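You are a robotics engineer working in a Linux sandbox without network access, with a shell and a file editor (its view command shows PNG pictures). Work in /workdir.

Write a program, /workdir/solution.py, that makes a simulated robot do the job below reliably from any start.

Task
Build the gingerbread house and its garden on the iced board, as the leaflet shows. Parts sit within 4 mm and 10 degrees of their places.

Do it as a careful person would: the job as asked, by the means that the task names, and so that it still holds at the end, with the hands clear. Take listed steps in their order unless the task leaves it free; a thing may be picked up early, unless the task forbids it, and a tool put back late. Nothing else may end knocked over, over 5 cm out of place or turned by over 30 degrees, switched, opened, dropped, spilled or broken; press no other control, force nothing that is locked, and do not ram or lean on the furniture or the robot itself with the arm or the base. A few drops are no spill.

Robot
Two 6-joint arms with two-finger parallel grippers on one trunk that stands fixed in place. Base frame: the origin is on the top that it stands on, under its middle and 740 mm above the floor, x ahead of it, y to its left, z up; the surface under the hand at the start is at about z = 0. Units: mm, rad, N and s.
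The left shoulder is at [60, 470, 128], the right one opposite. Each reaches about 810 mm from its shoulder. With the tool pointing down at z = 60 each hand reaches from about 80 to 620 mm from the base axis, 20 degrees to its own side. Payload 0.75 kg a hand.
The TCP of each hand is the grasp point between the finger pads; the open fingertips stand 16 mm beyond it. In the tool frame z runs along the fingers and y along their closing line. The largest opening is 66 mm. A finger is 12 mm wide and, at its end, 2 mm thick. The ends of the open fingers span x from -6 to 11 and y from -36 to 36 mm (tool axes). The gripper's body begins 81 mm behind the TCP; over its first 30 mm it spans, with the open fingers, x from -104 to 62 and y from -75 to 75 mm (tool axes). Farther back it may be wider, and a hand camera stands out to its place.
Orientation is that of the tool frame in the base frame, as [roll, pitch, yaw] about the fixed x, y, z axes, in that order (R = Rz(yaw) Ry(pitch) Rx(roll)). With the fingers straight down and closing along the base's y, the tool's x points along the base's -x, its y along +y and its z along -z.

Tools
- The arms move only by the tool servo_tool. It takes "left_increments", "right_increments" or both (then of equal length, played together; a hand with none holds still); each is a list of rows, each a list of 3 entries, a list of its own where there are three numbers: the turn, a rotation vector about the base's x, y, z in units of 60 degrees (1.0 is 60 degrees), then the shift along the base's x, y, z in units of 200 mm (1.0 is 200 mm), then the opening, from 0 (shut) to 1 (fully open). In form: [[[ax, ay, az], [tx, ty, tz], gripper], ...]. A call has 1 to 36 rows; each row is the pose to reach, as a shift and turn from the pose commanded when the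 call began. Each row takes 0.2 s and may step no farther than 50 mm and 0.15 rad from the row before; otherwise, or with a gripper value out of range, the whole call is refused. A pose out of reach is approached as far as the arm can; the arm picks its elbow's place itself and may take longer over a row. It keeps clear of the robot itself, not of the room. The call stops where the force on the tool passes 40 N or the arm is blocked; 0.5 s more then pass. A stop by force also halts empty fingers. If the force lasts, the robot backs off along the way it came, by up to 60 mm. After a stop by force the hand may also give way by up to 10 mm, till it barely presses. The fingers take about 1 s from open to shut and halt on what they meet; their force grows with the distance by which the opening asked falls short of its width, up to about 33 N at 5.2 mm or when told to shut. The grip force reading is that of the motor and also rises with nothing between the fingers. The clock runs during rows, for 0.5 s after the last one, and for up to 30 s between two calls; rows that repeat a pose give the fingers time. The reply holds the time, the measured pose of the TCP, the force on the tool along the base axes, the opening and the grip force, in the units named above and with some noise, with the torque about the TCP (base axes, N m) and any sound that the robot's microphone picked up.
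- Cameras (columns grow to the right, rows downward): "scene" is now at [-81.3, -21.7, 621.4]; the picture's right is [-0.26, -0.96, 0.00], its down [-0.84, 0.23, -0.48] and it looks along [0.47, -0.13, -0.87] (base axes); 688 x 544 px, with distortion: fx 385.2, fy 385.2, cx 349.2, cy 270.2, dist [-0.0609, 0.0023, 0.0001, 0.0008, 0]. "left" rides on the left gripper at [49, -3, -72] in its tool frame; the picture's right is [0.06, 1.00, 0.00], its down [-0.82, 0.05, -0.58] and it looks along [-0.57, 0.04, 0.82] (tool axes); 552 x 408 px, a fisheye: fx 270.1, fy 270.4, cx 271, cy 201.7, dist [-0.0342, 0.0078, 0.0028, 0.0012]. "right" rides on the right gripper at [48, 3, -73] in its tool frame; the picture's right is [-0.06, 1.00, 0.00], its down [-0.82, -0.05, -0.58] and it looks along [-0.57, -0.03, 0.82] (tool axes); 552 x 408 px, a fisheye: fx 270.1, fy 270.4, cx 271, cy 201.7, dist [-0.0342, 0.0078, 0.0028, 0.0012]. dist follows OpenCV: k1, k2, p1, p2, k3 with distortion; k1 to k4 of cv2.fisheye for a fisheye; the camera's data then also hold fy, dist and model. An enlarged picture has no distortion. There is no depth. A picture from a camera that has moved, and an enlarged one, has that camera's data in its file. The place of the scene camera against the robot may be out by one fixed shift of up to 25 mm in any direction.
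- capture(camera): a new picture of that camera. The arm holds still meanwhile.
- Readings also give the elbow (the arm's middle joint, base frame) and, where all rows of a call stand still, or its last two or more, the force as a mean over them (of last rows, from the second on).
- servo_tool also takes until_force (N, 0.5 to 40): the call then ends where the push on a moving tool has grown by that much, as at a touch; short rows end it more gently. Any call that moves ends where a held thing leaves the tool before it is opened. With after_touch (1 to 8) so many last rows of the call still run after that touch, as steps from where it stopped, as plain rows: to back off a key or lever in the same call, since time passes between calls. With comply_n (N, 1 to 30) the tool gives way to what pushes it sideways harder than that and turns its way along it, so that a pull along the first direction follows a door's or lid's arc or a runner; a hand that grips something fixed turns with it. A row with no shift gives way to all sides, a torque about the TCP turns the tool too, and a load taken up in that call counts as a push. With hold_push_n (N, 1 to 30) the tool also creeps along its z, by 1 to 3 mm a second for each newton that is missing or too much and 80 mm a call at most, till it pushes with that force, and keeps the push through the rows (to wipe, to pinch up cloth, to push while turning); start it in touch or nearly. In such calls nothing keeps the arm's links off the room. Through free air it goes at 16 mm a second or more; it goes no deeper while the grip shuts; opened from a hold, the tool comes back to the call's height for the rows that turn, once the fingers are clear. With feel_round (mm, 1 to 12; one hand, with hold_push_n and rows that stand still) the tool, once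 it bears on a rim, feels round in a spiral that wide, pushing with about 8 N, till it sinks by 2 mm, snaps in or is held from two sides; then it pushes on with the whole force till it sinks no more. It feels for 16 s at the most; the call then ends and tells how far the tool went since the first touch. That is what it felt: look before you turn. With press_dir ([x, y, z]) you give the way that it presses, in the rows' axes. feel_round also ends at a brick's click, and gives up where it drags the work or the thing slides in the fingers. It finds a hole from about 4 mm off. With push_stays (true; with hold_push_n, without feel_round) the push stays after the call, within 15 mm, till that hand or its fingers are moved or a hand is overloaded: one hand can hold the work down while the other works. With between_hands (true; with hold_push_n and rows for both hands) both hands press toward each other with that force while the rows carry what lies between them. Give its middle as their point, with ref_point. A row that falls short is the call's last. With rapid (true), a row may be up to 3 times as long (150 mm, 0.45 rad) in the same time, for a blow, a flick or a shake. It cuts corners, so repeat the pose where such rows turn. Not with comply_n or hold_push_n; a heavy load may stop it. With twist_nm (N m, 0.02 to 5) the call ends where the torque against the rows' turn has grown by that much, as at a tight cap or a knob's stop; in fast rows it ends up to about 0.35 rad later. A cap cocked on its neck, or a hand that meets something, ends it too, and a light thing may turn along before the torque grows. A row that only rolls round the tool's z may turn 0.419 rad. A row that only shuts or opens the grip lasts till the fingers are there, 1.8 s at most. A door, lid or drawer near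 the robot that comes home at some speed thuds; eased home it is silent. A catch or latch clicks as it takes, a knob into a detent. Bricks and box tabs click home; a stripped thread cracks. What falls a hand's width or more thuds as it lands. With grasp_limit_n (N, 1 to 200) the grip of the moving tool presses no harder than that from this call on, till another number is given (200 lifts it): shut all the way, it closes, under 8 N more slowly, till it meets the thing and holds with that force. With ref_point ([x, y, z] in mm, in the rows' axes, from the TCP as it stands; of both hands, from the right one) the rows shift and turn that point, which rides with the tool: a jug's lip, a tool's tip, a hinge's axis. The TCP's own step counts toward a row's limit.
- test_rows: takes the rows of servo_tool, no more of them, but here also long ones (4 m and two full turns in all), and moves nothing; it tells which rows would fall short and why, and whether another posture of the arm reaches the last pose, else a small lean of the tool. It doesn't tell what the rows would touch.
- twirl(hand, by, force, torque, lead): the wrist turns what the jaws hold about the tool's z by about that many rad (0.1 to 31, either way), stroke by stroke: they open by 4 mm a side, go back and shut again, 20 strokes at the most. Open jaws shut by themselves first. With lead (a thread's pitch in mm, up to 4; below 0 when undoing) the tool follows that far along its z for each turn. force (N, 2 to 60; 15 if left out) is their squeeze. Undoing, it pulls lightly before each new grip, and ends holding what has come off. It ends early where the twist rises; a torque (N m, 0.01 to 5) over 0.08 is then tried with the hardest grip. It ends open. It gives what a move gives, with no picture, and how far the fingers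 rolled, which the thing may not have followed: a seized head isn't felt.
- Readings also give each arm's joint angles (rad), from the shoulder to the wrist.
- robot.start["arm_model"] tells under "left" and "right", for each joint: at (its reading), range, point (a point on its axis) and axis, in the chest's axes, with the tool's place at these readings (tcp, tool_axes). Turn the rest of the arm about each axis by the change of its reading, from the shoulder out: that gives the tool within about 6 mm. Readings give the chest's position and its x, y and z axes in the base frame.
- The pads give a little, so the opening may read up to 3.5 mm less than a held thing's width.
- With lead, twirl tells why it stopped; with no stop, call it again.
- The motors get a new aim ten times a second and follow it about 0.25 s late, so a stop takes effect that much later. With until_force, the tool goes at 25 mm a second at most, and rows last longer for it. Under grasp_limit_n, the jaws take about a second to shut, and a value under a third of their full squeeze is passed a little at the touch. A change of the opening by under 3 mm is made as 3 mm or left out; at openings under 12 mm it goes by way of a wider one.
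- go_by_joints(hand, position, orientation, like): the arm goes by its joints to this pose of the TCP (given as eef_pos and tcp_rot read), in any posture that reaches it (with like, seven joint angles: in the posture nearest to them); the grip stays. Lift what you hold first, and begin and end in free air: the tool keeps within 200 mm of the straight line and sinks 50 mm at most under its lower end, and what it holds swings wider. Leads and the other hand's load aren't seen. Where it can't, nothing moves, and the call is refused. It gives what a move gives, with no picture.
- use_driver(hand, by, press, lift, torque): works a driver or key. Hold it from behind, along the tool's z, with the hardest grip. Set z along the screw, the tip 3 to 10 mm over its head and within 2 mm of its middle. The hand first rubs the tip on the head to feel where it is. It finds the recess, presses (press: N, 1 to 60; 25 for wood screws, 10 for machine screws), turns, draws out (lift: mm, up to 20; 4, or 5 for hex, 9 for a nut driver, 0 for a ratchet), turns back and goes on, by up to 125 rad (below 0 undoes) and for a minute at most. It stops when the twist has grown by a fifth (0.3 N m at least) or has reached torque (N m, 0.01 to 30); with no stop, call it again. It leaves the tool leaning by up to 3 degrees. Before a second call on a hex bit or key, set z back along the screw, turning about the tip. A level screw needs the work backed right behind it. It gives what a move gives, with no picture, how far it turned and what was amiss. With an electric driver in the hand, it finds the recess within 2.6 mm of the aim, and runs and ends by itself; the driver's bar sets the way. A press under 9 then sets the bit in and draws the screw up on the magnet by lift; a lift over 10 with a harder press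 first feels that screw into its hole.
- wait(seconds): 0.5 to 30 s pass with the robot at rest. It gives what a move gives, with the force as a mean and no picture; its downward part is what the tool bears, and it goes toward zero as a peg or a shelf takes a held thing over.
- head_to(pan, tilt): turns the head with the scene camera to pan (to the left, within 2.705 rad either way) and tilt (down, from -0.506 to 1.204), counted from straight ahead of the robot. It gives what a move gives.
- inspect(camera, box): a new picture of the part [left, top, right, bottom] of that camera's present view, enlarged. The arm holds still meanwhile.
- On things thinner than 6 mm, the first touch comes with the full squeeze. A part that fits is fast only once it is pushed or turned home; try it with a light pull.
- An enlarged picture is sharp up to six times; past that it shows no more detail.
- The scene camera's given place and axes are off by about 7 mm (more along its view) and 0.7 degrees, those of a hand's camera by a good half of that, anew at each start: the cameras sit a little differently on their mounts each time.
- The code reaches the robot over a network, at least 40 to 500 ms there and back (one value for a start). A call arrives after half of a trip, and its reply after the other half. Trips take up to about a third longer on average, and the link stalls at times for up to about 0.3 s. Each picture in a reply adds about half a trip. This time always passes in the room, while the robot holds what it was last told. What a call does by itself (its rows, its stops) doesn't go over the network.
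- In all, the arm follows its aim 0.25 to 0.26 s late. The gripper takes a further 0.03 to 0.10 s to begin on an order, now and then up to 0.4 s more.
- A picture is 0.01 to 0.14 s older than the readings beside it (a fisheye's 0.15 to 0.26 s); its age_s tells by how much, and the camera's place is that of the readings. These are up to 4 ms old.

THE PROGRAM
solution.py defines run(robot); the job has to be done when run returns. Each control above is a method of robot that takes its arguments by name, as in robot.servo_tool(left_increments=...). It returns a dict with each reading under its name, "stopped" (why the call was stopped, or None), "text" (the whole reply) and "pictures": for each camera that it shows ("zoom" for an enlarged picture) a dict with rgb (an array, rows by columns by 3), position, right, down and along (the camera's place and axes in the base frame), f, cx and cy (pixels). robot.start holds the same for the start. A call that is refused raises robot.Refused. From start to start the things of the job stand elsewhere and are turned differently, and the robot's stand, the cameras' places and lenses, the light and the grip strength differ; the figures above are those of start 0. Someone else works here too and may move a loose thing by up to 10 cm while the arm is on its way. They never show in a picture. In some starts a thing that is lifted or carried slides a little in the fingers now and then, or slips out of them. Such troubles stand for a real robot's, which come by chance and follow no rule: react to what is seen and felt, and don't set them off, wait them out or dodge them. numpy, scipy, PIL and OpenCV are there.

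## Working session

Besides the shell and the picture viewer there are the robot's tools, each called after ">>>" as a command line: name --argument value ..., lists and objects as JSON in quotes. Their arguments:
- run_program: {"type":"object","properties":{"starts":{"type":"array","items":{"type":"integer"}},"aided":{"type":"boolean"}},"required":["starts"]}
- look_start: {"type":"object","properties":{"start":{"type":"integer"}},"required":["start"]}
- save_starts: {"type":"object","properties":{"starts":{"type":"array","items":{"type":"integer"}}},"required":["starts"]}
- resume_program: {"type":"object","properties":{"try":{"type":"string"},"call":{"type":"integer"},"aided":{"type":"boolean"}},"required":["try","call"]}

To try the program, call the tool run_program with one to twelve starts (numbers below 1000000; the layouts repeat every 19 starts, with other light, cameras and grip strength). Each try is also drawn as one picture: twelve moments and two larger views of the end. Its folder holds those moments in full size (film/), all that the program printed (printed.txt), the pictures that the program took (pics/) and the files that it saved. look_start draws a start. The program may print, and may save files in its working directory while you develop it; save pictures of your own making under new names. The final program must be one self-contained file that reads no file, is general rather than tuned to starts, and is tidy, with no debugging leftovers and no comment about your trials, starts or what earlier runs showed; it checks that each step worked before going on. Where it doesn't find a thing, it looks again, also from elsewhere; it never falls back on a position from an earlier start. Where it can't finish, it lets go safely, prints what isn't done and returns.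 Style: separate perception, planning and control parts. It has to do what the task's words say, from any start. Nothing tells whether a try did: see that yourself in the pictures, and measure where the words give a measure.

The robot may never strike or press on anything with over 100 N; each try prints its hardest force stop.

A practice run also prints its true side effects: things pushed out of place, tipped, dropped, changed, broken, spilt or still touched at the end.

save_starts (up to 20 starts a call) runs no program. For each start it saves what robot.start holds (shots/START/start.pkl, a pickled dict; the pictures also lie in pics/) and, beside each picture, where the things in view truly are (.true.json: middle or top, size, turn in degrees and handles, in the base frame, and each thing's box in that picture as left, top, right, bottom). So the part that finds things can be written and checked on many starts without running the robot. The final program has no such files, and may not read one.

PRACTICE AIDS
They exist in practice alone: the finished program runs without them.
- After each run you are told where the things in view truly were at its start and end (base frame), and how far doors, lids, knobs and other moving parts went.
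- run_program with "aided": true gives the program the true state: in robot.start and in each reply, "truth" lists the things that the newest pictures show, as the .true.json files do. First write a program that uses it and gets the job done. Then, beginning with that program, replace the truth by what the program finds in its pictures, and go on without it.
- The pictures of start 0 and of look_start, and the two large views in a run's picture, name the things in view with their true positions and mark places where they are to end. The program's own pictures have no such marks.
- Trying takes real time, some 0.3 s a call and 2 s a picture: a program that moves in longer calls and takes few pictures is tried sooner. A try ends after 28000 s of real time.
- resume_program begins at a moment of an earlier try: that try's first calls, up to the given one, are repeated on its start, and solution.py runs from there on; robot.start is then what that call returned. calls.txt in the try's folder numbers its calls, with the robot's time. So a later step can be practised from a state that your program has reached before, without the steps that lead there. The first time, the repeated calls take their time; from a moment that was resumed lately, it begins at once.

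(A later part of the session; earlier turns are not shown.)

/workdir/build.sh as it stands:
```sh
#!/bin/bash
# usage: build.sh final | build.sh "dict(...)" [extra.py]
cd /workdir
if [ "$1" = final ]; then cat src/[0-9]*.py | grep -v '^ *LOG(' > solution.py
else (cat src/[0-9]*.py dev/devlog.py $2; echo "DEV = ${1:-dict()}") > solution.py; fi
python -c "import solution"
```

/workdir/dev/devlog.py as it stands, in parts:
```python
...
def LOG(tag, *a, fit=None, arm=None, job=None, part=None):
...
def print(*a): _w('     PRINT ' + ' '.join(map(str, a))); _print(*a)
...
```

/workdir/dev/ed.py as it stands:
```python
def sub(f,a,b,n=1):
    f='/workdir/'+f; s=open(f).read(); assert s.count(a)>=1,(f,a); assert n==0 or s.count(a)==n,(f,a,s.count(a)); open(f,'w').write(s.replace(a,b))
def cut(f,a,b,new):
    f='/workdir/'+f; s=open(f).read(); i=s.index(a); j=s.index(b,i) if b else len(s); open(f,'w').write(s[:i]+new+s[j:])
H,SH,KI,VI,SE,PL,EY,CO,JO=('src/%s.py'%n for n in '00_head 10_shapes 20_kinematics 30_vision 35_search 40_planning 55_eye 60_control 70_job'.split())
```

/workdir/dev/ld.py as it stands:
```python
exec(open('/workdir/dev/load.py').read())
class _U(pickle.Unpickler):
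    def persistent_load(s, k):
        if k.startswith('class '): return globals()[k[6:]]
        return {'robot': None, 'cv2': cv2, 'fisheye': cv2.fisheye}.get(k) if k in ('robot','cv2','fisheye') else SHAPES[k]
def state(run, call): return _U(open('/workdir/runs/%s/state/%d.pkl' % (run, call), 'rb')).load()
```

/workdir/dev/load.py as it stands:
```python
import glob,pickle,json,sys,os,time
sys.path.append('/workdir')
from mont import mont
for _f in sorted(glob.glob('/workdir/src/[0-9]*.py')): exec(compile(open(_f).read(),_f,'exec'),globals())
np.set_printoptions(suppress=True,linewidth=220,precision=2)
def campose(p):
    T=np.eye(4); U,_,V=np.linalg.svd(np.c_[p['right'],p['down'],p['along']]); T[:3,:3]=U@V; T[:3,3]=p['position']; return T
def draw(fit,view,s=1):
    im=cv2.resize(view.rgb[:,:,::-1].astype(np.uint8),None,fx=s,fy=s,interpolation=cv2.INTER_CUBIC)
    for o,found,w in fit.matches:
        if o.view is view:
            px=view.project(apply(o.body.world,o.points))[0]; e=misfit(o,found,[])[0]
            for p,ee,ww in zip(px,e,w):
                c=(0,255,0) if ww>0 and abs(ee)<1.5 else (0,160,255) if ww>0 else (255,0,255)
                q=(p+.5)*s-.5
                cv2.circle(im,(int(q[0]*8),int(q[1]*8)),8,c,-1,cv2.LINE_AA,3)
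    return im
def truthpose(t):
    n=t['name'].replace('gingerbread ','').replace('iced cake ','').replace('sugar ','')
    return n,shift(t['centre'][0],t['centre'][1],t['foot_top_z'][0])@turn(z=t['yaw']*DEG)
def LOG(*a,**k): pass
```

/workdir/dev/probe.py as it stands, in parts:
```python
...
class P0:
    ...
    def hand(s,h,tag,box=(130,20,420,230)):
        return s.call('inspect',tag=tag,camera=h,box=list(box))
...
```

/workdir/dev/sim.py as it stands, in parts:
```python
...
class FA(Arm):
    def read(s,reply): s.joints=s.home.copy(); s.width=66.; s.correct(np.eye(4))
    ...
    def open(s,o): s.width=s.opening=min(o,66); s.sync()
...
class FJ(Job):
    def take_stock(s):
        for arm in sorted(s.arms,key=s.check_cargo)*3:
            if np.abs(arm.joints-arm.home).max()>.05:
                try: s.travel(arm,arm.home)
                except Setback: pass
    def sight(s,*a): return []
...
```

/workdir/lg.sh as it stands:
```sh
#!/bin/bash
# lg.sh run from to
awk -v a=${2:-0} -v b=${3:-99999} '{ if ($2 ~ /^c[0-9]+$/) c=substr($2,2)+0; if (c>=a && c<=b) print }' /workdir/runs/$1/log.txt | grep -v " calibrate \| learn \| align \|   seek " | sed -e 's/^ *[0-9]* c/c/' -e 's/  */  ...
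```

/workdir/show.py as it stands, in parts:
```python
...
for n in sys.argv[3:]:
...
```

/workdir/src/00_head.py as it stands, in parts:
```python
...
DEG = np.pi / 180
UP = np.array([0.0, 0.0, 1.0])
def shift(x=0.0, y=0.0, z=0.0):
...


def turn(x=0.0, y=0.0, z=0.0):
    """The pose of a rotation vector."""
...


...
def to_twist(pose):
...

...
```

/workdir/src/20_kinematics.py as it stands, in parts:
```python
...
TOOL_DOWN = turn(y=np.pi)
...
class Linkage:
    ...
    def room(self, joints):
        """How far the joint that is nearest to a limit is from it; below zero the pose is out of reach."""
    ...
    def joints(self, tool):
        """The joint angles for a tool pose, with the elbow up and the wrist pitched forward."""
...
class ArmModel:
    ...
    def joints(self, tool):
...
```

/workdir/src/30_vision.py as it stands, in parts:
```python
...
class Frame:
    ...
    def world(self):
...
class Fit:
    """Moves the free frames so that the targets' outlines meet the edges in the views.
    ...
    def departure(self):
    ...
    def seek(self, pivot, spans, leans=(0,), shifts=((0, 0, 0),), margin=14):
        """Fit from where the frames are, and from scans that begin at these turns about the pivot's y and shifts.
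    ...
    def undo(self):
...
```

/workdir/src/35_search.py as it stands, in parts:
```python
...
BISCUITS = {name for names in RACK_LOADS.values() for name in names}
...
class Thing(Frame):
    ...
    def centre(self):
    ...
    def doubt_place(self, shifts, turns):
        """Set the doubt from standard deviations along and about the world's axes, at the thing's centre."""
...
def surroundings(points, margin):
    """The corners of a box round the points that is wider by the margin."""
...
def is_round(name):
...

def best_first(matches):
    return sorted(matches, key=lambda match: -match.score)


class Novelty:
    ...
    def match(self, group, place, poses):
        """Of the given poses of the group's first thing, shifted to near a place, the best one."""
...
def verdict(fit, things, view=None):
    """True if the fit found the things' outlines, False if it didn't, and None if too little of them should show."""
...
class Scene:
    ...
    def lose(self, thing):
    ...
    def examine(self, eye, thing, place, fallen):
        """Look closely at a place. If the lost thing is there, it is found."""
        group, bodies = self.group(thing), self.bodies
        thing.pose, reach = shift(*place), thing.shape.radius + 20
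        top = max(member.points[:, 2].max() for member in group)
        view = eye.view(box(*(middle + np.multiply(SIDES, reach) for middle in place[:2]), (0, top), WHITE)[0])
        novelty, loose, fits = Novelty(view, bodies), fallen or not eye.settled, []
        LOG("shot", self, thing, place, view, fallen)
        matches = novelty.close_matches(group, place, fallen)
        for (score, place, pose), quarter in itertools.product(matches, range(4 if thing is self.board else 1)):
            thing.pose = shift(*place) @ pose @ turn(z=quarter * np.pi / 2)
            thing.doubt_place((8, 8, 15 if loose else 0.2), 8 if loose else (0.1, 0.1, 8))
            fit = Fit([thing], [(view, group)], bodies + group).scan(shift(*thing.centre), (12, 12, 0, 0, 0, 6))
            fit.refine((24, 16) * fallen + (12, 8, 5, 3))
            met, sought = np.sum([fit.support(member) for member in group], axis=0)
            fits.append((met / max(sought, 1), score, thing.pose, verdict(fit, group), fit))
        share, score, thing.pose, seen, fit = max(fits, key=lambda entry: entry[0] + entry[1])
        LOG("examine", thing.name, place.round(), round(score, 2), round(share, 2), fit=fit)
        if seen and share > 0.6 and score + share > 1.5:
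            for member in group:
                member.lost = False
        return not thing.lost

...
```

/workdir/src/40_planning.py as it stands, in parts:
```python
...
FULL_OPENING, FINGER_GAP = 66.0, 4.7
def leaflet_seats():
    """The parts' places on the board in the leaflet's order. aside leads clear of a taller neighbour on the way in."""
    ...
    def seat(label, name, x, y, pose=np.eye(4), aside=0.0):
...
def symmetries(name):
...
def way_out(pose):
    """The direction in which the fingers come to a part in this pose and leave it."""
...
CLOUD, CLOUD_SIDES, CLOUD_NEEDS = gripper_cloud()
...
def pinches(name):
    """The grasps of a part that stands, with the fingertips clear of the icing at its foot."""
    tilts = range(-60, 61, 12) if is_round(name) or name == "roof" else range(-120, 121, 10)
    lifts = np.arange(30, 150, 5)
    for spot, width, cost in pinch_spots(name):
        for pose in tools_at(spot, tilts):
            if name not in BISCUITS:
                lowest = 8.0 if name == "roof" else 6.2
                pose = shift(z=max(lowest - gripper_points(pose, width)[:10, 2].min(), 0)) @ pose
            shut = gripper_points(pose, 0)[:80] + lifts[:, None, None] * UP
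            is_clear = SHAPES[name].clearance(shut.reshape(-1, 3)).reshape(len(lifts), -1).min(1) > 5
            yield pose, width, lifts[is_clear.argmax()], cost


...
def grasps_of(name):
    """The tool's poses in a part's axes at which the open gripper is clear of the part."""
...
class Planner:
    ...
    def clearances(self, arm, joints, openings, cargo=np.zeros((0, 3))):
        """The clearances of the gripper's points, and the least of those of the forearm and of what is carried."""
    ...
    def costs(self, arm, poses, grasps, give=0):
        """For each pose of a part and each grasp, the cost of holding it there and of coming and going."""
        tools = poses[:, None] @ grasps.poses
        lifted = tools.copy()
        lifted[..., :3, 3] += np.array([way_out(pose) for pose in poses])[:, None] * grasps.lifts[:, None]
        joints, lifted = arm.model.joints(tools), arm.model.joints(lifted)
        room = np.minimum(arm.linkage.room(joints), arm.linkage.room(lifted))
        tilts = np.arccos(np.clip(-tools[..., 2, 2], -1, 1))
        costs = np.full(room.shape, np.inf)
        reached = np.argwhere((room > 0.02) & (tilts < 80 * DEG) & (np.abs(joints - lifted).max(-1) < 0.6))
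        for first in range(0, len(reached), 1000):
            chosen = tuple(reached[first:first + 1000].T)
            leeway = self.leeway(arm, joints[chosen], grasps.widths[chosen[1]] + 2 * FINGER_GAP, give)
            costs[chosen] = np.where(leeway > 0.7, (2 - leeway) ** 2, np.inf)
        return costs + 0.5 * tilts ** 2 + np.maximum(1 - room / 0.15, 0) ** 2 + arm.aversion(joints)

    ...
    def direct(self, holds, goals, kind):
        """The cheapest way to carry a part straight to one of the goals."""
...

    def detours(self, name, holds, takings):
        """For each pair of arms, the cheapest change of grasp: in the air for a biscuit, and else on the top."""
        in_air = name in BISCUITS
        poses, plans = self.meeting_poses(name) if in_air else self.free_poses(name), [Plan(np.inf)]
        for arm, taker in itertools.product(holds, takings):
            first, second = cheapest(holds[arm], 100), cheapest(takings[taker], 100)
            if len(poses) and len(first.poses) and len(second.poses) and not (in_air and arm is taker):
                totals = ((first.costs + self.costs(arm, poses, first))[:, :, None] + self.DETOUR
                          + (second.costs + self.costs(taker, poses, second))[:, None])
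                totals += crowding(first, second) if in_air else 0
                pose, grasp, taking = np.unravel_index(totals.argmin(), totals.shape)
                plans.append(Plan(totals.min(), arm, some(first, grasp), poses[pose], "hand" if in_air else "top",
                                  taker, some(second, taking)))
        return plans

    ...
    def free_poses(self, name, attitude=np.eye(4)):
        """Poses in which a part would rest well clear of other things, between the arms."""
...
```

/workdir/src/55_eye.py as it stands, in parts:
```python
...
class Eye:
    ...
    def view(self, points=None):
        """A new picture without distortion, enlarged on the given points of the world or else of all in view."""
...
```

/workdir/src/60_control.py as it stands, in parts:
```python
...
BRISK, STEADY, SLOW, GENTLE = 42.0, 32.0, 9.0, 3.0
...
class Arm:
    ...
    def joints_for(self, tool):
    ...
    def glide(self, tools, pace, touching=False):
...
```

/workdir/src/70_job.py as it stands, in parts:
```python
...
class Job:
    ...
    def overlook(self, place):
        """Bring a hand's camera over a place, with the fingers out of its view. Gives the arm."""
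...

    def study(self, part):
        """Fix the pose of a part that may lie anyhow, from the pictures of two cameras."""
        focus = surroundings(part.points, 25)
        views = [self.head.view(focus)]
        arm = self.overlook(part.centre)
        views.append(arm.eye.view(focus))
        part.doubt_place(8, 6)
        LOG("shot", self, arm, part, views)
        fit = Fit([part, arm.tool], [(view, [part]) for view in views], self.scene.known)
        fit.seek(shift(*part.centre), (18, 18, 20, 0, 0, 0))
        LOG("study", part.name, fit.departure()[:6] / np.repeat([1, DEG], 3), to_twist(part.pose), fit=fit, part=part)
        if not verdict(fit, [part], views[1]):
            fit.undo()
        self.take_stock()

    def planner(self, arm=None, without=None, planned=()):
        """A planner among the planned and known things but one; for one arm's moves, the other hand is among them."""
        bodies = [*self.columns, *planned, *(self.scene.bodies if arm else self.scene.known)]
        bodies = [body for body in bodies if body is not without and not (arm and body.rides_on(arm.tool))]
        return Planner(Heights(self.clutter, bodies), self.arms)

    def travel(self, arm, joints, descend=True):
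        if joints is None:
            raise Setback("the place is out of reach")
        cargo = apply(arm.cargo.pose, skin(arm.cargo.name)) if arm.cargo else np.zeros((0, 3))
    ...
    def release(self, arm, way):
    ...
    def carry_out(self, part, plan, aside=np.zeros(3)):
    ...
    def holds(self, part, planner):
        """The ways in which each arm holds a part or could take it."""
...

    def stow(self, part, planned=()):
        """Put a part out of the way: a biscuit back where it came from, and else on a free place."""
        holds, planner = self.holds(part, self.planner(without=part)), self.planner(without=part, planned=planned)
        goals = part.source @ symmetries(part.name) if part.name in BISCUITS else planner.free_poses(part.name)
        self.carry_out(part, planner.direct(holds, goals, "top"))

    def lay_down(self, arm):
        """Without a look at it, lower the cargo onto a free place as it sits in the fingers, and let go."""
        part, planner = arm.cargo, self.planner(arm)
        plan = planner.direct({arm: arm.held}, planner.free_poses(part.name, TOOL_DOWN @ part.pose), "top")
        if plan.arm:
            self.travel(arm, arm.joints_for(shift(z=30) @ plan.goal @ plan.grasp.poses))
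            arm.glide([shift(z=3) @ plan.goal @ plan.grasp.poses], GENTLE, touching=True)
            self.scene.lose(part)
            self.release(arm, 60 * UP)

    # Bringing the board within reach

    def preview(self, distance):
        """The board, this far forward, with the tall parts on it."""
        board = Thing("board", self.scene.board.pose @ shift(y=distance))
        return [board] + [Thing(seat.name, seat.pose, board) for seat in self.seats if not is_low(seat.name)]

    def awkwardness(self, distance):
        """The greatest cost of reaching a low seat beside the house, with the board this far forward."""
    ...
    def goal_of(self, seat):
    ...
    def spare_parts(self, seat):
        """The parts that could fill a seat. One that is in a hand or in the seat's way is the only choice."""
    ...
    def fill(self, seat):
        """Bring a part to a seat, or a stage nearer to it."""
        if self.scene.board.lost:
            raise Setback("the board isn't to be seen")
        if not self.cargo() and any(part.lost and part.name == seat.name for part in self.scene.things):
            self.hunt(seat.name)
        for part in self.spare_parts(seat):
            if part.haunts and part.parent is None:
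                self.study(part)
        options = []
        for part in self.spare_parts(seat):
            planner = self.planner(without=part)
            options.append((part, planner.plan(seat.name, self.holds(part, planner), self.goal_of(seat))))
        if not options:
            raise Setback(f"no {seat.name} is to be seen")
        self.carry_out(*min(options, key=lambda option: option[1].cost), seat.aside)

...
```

```bash
cd /workdir && for s in 60 64; do ./lg.sh 025_start$s 0 999 170 | grep "study\|DROP\|PRINT\| step " | head -24; done; ./lg.sh 025_start65 282 337 170 | grep -v "examine\|settle\| board \|agreement\|confirm\|lowered" | tail -14
```

```text
c81 step window gable
c90 DROP window gable at [490.8, 233.4, 136.6]
 PRINT window gable: a move was stopped: dropped for a test
c94 step window gable
c109 study window gable [0.8 0.8 -1.3 1.9 -3.9 2.6] [483.8 233.9 102.3 -2.2 -2.2 -0.3] #38 27/330 | 101/145 ERR [9.6 3.1 12.7] tilt 168/0
 PRINT window gable: the window gable can't be brought there
c112 step window gable
c116 study window gable [-8.5 0.3 7.1 -0.4 -0.7 -0.4] [485.1 226.8 93.9 -2.2 -2.2 -0.3] #39 32/289 | 107/141 ERR [0.8 3.6 19.9] tilt 168/0
 PRINT window gable: the window gable can't be brought there
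c119 step window gable
c123 study window gable [-0. -0.1 -0.2 0. 0.2 -0.] [485. 226.7 94.1 -2.2 -2.2 -0.3] #40 29/291 | 104/147 ERR [0.8 3.5 19.7] tilt 168/0
 PRINT window gable: the window gable can't be brought there
 PRINT GIVE UP window gable
c126 step left wall
c151 step right wall
c160 DROP wall at [411.7, 265.1, 143.5]
 PRINT right wall: a move was stopped: dropped for a test
c164 step right wall
c170 study wall [-1.7 -2.4 -3.5 0.3 -0.2 0.2] [403.1 244.4 67.7 2.4 2.1 0.] #53 180/189 | 132/240 ERR [0.4 -1.3 2.1] tilt 179/0
 PRINT right wall: the wall can't be brought there
c173 step right wall
c177 study wall [-0. 0. 0. 0. 0. -0.] [403.2 244.3 67.7 2.4 2.1 0.] #54 179/189 | 147/242 ERR [0.4 -1.3 2.1] tilt 180/0
 PRINT right wall: the wall can't be brought there
c180 step right wall
c81 step window gable
c107 step left wall
c135 step right wall
c144 DROP wall at [341.4, 281.8, 192.7]
 PRINT right wall: a move was stopped: dropped for a test
c148 step right wall
c154 study wall [-5.3 7.9 3.1 0.7 0.3 -0.6] [275.2 376.9 2.3 1.6 0.2 0.2] #54 241/270 | 283/286 ERR [-1.3 -0.8 -0.6] tilt 90/90
 PRINT right wall: the wall can't be brought there
c157 step right wall
c161 study wall [-0.2 0.3 0.1 0. -0. -0.] [275.1 376.8 2.6 1.6 0.2 0.2] #55 241/270 | 284/288 ERR [-1.5 -0.5 -0.5] tilt 90/90
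 PRINT right wall: the wall can't be brought there
c164 step right wall
c168 study wall [-0.1 0.2 0.1 -0. 0. -0.] [275. 376.6 2.8 1.6 0.2 0.2] #56 241/270 | 284/289 ERR [-1.6 -0.3 -0.4] tilt 90/90
 PRINT right wall: the wall can't be brought there
 PRINT GIVE UP right wall
c171 step door gable
c199 step left roof
c208 DROP roof at [347.8, 45.7, 180.3]
 PRINT left roof: a move was stopped: dropped for a test
c218 step door gable
c251 step left roof
c257 study roof [-0.1 -0.1 0.2 0. 0. 0.] [308.3 37.2 20.5 0. -0. -0.5] #92 870/899 | 794/834 ERR [-0.3 -0.3 0.5] tilt 2/2
c288 step right roof
c297 DROP roof at [229.2, 140.3, 109.4]
c298 locate fence True [-0.3 0.2 0.3 0.2 -0.3 -0.1] corr [-0.1 -0.2 0.5 0.1 -0.1 -0.] #92 101/112 | 6/6 0/0 0/0 ERR [-0. -0.3 -0.1] tilt 0/0
c306 locate fence True [0.1 -0.3 0.2 0.1 -0. 0.4] corr [-0.2 0. 0.5 0. -0.1 0.] #94 153/169 | 46/51 0/0 0/0 ERR [-0.4 -0.8 -1.3] tilt 0/0
c306 placed fence [0.1 -0.3 0.2 0.1 -0. 0.4]
c309 step right tree
c313 study tree [-0.1 0.2 0.1 0. 0. -0.] [414.7 -122.6 23.1 1. -1.4 -1.] #96 341/348 | 299/326 ERR [0.6 -1.7 -0.7] tilt 92/92
c315 plan tree right hand 6.80 [0. 15.9 8.1 1.5 -1.5 1.] 30
c319 locate tree True [0.2 0.7 0.8 -0.8 0. -0.] corr [0.2 0.2 0.6 0. -0. 0.] #98 522/535 ERR [0.8 -1. -0.4] tilt 91/92
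c321 gripped tree 22.40 24.00 [-0.1 -0.8 0.9 0.1 -0.2 0.2]
c326 locate tree True [0.3 0.3 0.6 0.9 -0.8 2.3] corr [-0.4 0. 0.3 0. 0.1 0.2] #99 210/249 | 304/356 60/67 25/25 ERR [-0.1 -0.8 -1.] tilt 47/47
c329 locate tree True [-0. 1.3 -0.2 -0.3 0. -0.9] corr [-0.2 -1. 0.1 0.1 -0. -0.] #100 50/88 ERR [-1.2 -1.4 -3.2] tilt 46/47
c331 gripped tree 5.70 6.80 [1. -0.5 1.1 -0.1 -0. 0.3]
c337 step right tree
 PRINT Not done: right tree, right fence
 PRINT real 982 s, robot calls 772 s, cpu 119 s
```

```bash
cd /workdir && cat > dev/fe2.py <<'EOF'
exec(open('/workdir/dev/ld.py').read())
for a in sys.argv[1:]:
    run,c,name=a.split(':'); job=state(run,int(c))
    for part in job.scene.known:
      if part.name==name and part.haunts:
        g=grasps_of(part.name); out=[]; clutter=job.clutter
        for cl in (1,0):
            job.clutter=clutter*cl
            planner=job.planner(without=part)
            for arm in job.arms:
                tools=part.world@g.poses; j=arm.model.joints(tools); ok=(arm.linkage.room(j)>0.02)&(-tools[:,2,2]>np.cos(80*DEG))
                if not ok.any(): out.append('-'); continue
                h,f=planner.clearances(arm,j[ok],g.widths[ok]+2*FINGER_GAP); lee=np.minimum((h/CLOUD_NEEDS).min(-1),f/10); b=lee.argmax()
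                k=(h[b]/CLOUD_NEEDS).argmin()
                out.append('%s n%d lee %.2f %s z%d'%(arm.side[0],ok.sum(),lee[b],'edge' if g.costs[ok][b]>=3 else 'pinch',CLOUD[k,2]))
        job.clutter=clutter; planner=job.planner(without=part); holds=planner.holds(part)
        print(a,part.centre.round(),part.world[:3,2].round(2),' | '.join(out),[(int(np.isfinite(h.costs).sum()),round(h.costs.min(),1)) for h in holds.values()])
EOF
python dev/fe2.py 025_start64:157:wall 025_start65:223:snowman; python show.py 025_start64 0.6 54; cp v/a.png v/b.png;  python show.py 025_start65 0.6 70 54; python -c "
import cv2,numpy as np
a,b=cv2.imread('v/b.png'),cv2.imread('v/a.png');W=max(a.shape[1],b.shape[1]);cv2.imwrite('v/a.png',np.vstack([np.pad(i,((0,0),(0,W-i.shape[1]),(0,0))) for i in (a,b)]))"
```

```text
025_start64:157:wall [283. 348.   2.] [ 0.27 -0.96 -0.  ] l n18 lee -7.69 edge z16 | - | l n18 lee -7.69 edge z16 | - [(0, np.float64(inf)), (0, np.float64(inf))]
025_start65:223:snowman [ 382. -384.   11.] [-0.36 -0.93 -0.05] - | r n66 lee -2.08 pinch z-81 | - | r n66 lee 2.10 pinch z-235 [(0, np.float64(inf)), (0, np.float64(inf))]
```

View /workdir/v/a.png

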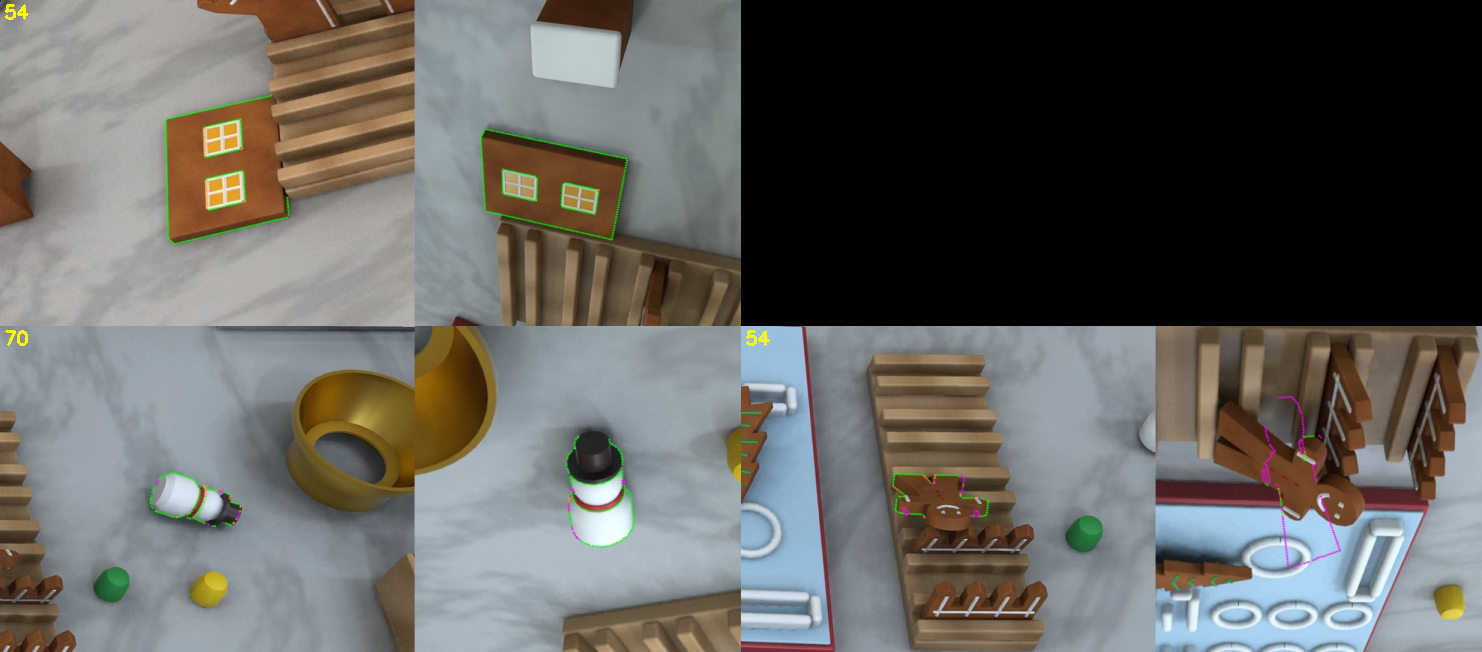

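```bash
cd /workdir && python - <<'EOF'
exec(open('/workdir/dev/ed.py').read())
# no crash on an empty set of poses
sub(PL,"np.array([way_out(pose) for pose in poses])[:, None] * grasps.lifts[:, None]","np.reshape([way_out(pose) for pose in poses], (-1, 1, 3)) * grasps.lifts[:, None]")
# upright prior
sub(SE,'''def best_first(matches):
    return sorted(matches, key=lambda match: -match.score)
''','''def merit(match):
    """A match's score, with a little added for being the right way up."""
    return match.score + 0.02 * match.pose[2, 2]


def best_first(matches):
    return sorted(matches, key=merit, reverse=True)
''')
sub(SE,'''        for (score, place, pose), quarter in itertools.product(matches, range(4 if thing is self.board else 1)):
            thing.pose = shift(*place) @ pose @ turn(z=quarter * np.pi / 2)''','''        for match, quarter in itertools.product(matches, range(4 if thing is self.board else 1)):
            thing.pose = shift(*match.place) @ match.pose @ turn(z=quarter * np.pi / 2)''')
sub(SE,"fits.append((met / max(sought, 1), score, thing.pose, verdict(fit, group), fit))","fits.append((met / max(sought, 1), merit(match), thing.pose, verdict(fit, group), fit))")
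sub(SE,"score + share > 1.5:","score + share > 1.52:")
# study
cut(JO,"    def study(self, part):","    def planner(",'''    def study(self, part):
        """Fix the pose of a part that may lie anyhow from two cameras. If they disagree, search again from above."""
        views = [self.head.view(surroundings(part.points, 25))]
        arm = self.overlook(part.centre)
        if not self.triangulate(arm, part, views):
            self.scene.lose(part)
            if self.scene.examine(arm.eye, part, part.haunts[0] + 14 * UP, fallen=True):
                self.triangulate(arm, part, views)
        self.take_stock()

    def triangulate(self, arm, part, views):
        """Fit a part to earlier views and to a new one from a hand. Tells whether they agree on it."""
        views = [*views, *self.sight(arm, surroundings(part.points, 7), [arm.eye])]
        part.doubt_place(8, 6)
        LOG("shot", self, arm, part, views)
        fit = Fit([part, arm.tool], [(view, [part]) for view in views], self.scene.known)
        fit.seek(shift(*part.centre), (18, 18, 20, 0, 0, 0))
        LOG("study", part.name, fit.departure()[:6] / np.repeat([1, DEG], 3), to_twist(part.pose), fit=fit, part=part)
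        agreed = False not in [verdict(fit, [part], view) for view in views]
        if not agreed:
            fit.undo()
        return agreed

''')
sub(PL,"tilts = range(-60, 61, 12) if is_round(name) or name == \"roof\" else range(-120, 121, 10)","tilts = range(-84, 85, 12) if is_round(name) or name == \"roof\" else range(-120, 121, 10)")
cut(JO,"    def stow(self, part, planned=()):","    # Bringing the board",'''    def stow(self, part, planned=()):
        """Put a part out of the way: a biscuit back where it came from, and else upright on a free place."""
        holds, planner = self.holds(part, self.planner(without=part)), self.planner(without=part, planned=planned)
        goals = part.source @ symmetries(part.name) if part.name in BISCUITS else planner.free_poses(part.name)
        self.carry_out(part, planner.direct(holds, goals, "top"))

    def lay_down(self, arm):
        """Without a look, lower the cargo onto a free place as it sits in the fingers, or back where it came from."""
        part, planner = arm.cargo, self.planner(arm)
        goals = np.r_[planner.free_poses(part.name, TOOL_DOWN @ part.pose), part.source @ symmetries(part.name)]
        if (plan := planner.direct({arm: arm.held}, goals, "top")).arm:
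            self.travel(arm, arm.joints_for(shift(z=30) @ plan.goal @ plan.grasp.poses))
            arm.glide([shift(z=3) @ plan.goal @ plan.grasp.poses], GENTLE, touching=True)
            self.scene.lose(part)
            self.release(arm, 60 * UP)

''')
sub(JO,'''            options.append((part, planner.plan(seat.name, self.holds(part, planner), self.goal_of(seat))))''','''            holds = self.holds(part, planner)
            plan = planner.plan(seat.name, holds, self.goal_of(seat))
            options.append((part, planner.rescue(part, holds) if part.haunts and not plan.arm else plan))''')
sub(PL,'''    def detours(self, name, holds, takings):''','''    def rescue(self, part, holds):
        """The way to bring a fallen part, as it lies, to a place where there is more room round it."""
        plan = self.direct(holds, self.free_poses(part.name, shift(*-part.world[:3, 3]) @ part.world), "top")
        return plan._replace(cost=plan.cost + 3 * self.BRUSH)

    def detours(self, name, holds, takings):''')
EOF
./build.sh "dict()"; cat > dev/fe.py <<'EOF'
exec(open('/workdir/dev/ld.py').read())
for a in sys.argv[1:]:
    run,c,label=a.split(':'); job=state(run,int(c)); seat=next(s for s in leaflet_seats() if s.label.endswith(label))
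    for part in job.spare_parts(seat):
        planner=job.planner(without=part); holds=job.holds(part,planner); t=time.time()
        plan=planner.plan(seat.name,holds,job.goal_of(seat)); r=planner.rescue(part,holds)
        print(a,part.centre.round(),round(plan.cost,1),plan.kind,round(r.cost,1),r.goal if r.goal is None else to_twist(r.goal).round(1),'%.1f'%(time.time()-t))
EOF
python dev/fe.py 025_start65:223:snowman 025_start57:154:"window gable" 024_start45:288:chimney; grep -n "def grounded" -A4 src/35_search.py
```

```text
025_start65:223:snowman [ 382. -384.   11.] inf None 25.1 [ 191.6 -202.    13.     0.4    2.1    2. ] 0.3
025_start57:154:window gable [ 349. -478.  254.] 6.0 hand inf None 0.2
024_start45:288:chimney [411. 182.  12.] 10.0 seat 32.5 [220.  118.9  12.    1.2  -1.2  -1.3] 0.3
62:def grounded(name, attitude):
63-    """The pose of a thing in this attitude on the top, with its centre over the origin."""
64-    shape = SHAPES[name]
65-    return shift(*-apply(attitude, shape.centre)[:2], -apply(attitude, shape.points)[:, 2].min().round()) @ attitude
66-
```

```bash
cd /workdir && (cd dev; python sim.py 7:1 | cut -c1-300); ./build.sh "dict()"
```

```text
7:1 x369 24s r:Lt2.4 t:Rh3.5 
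```

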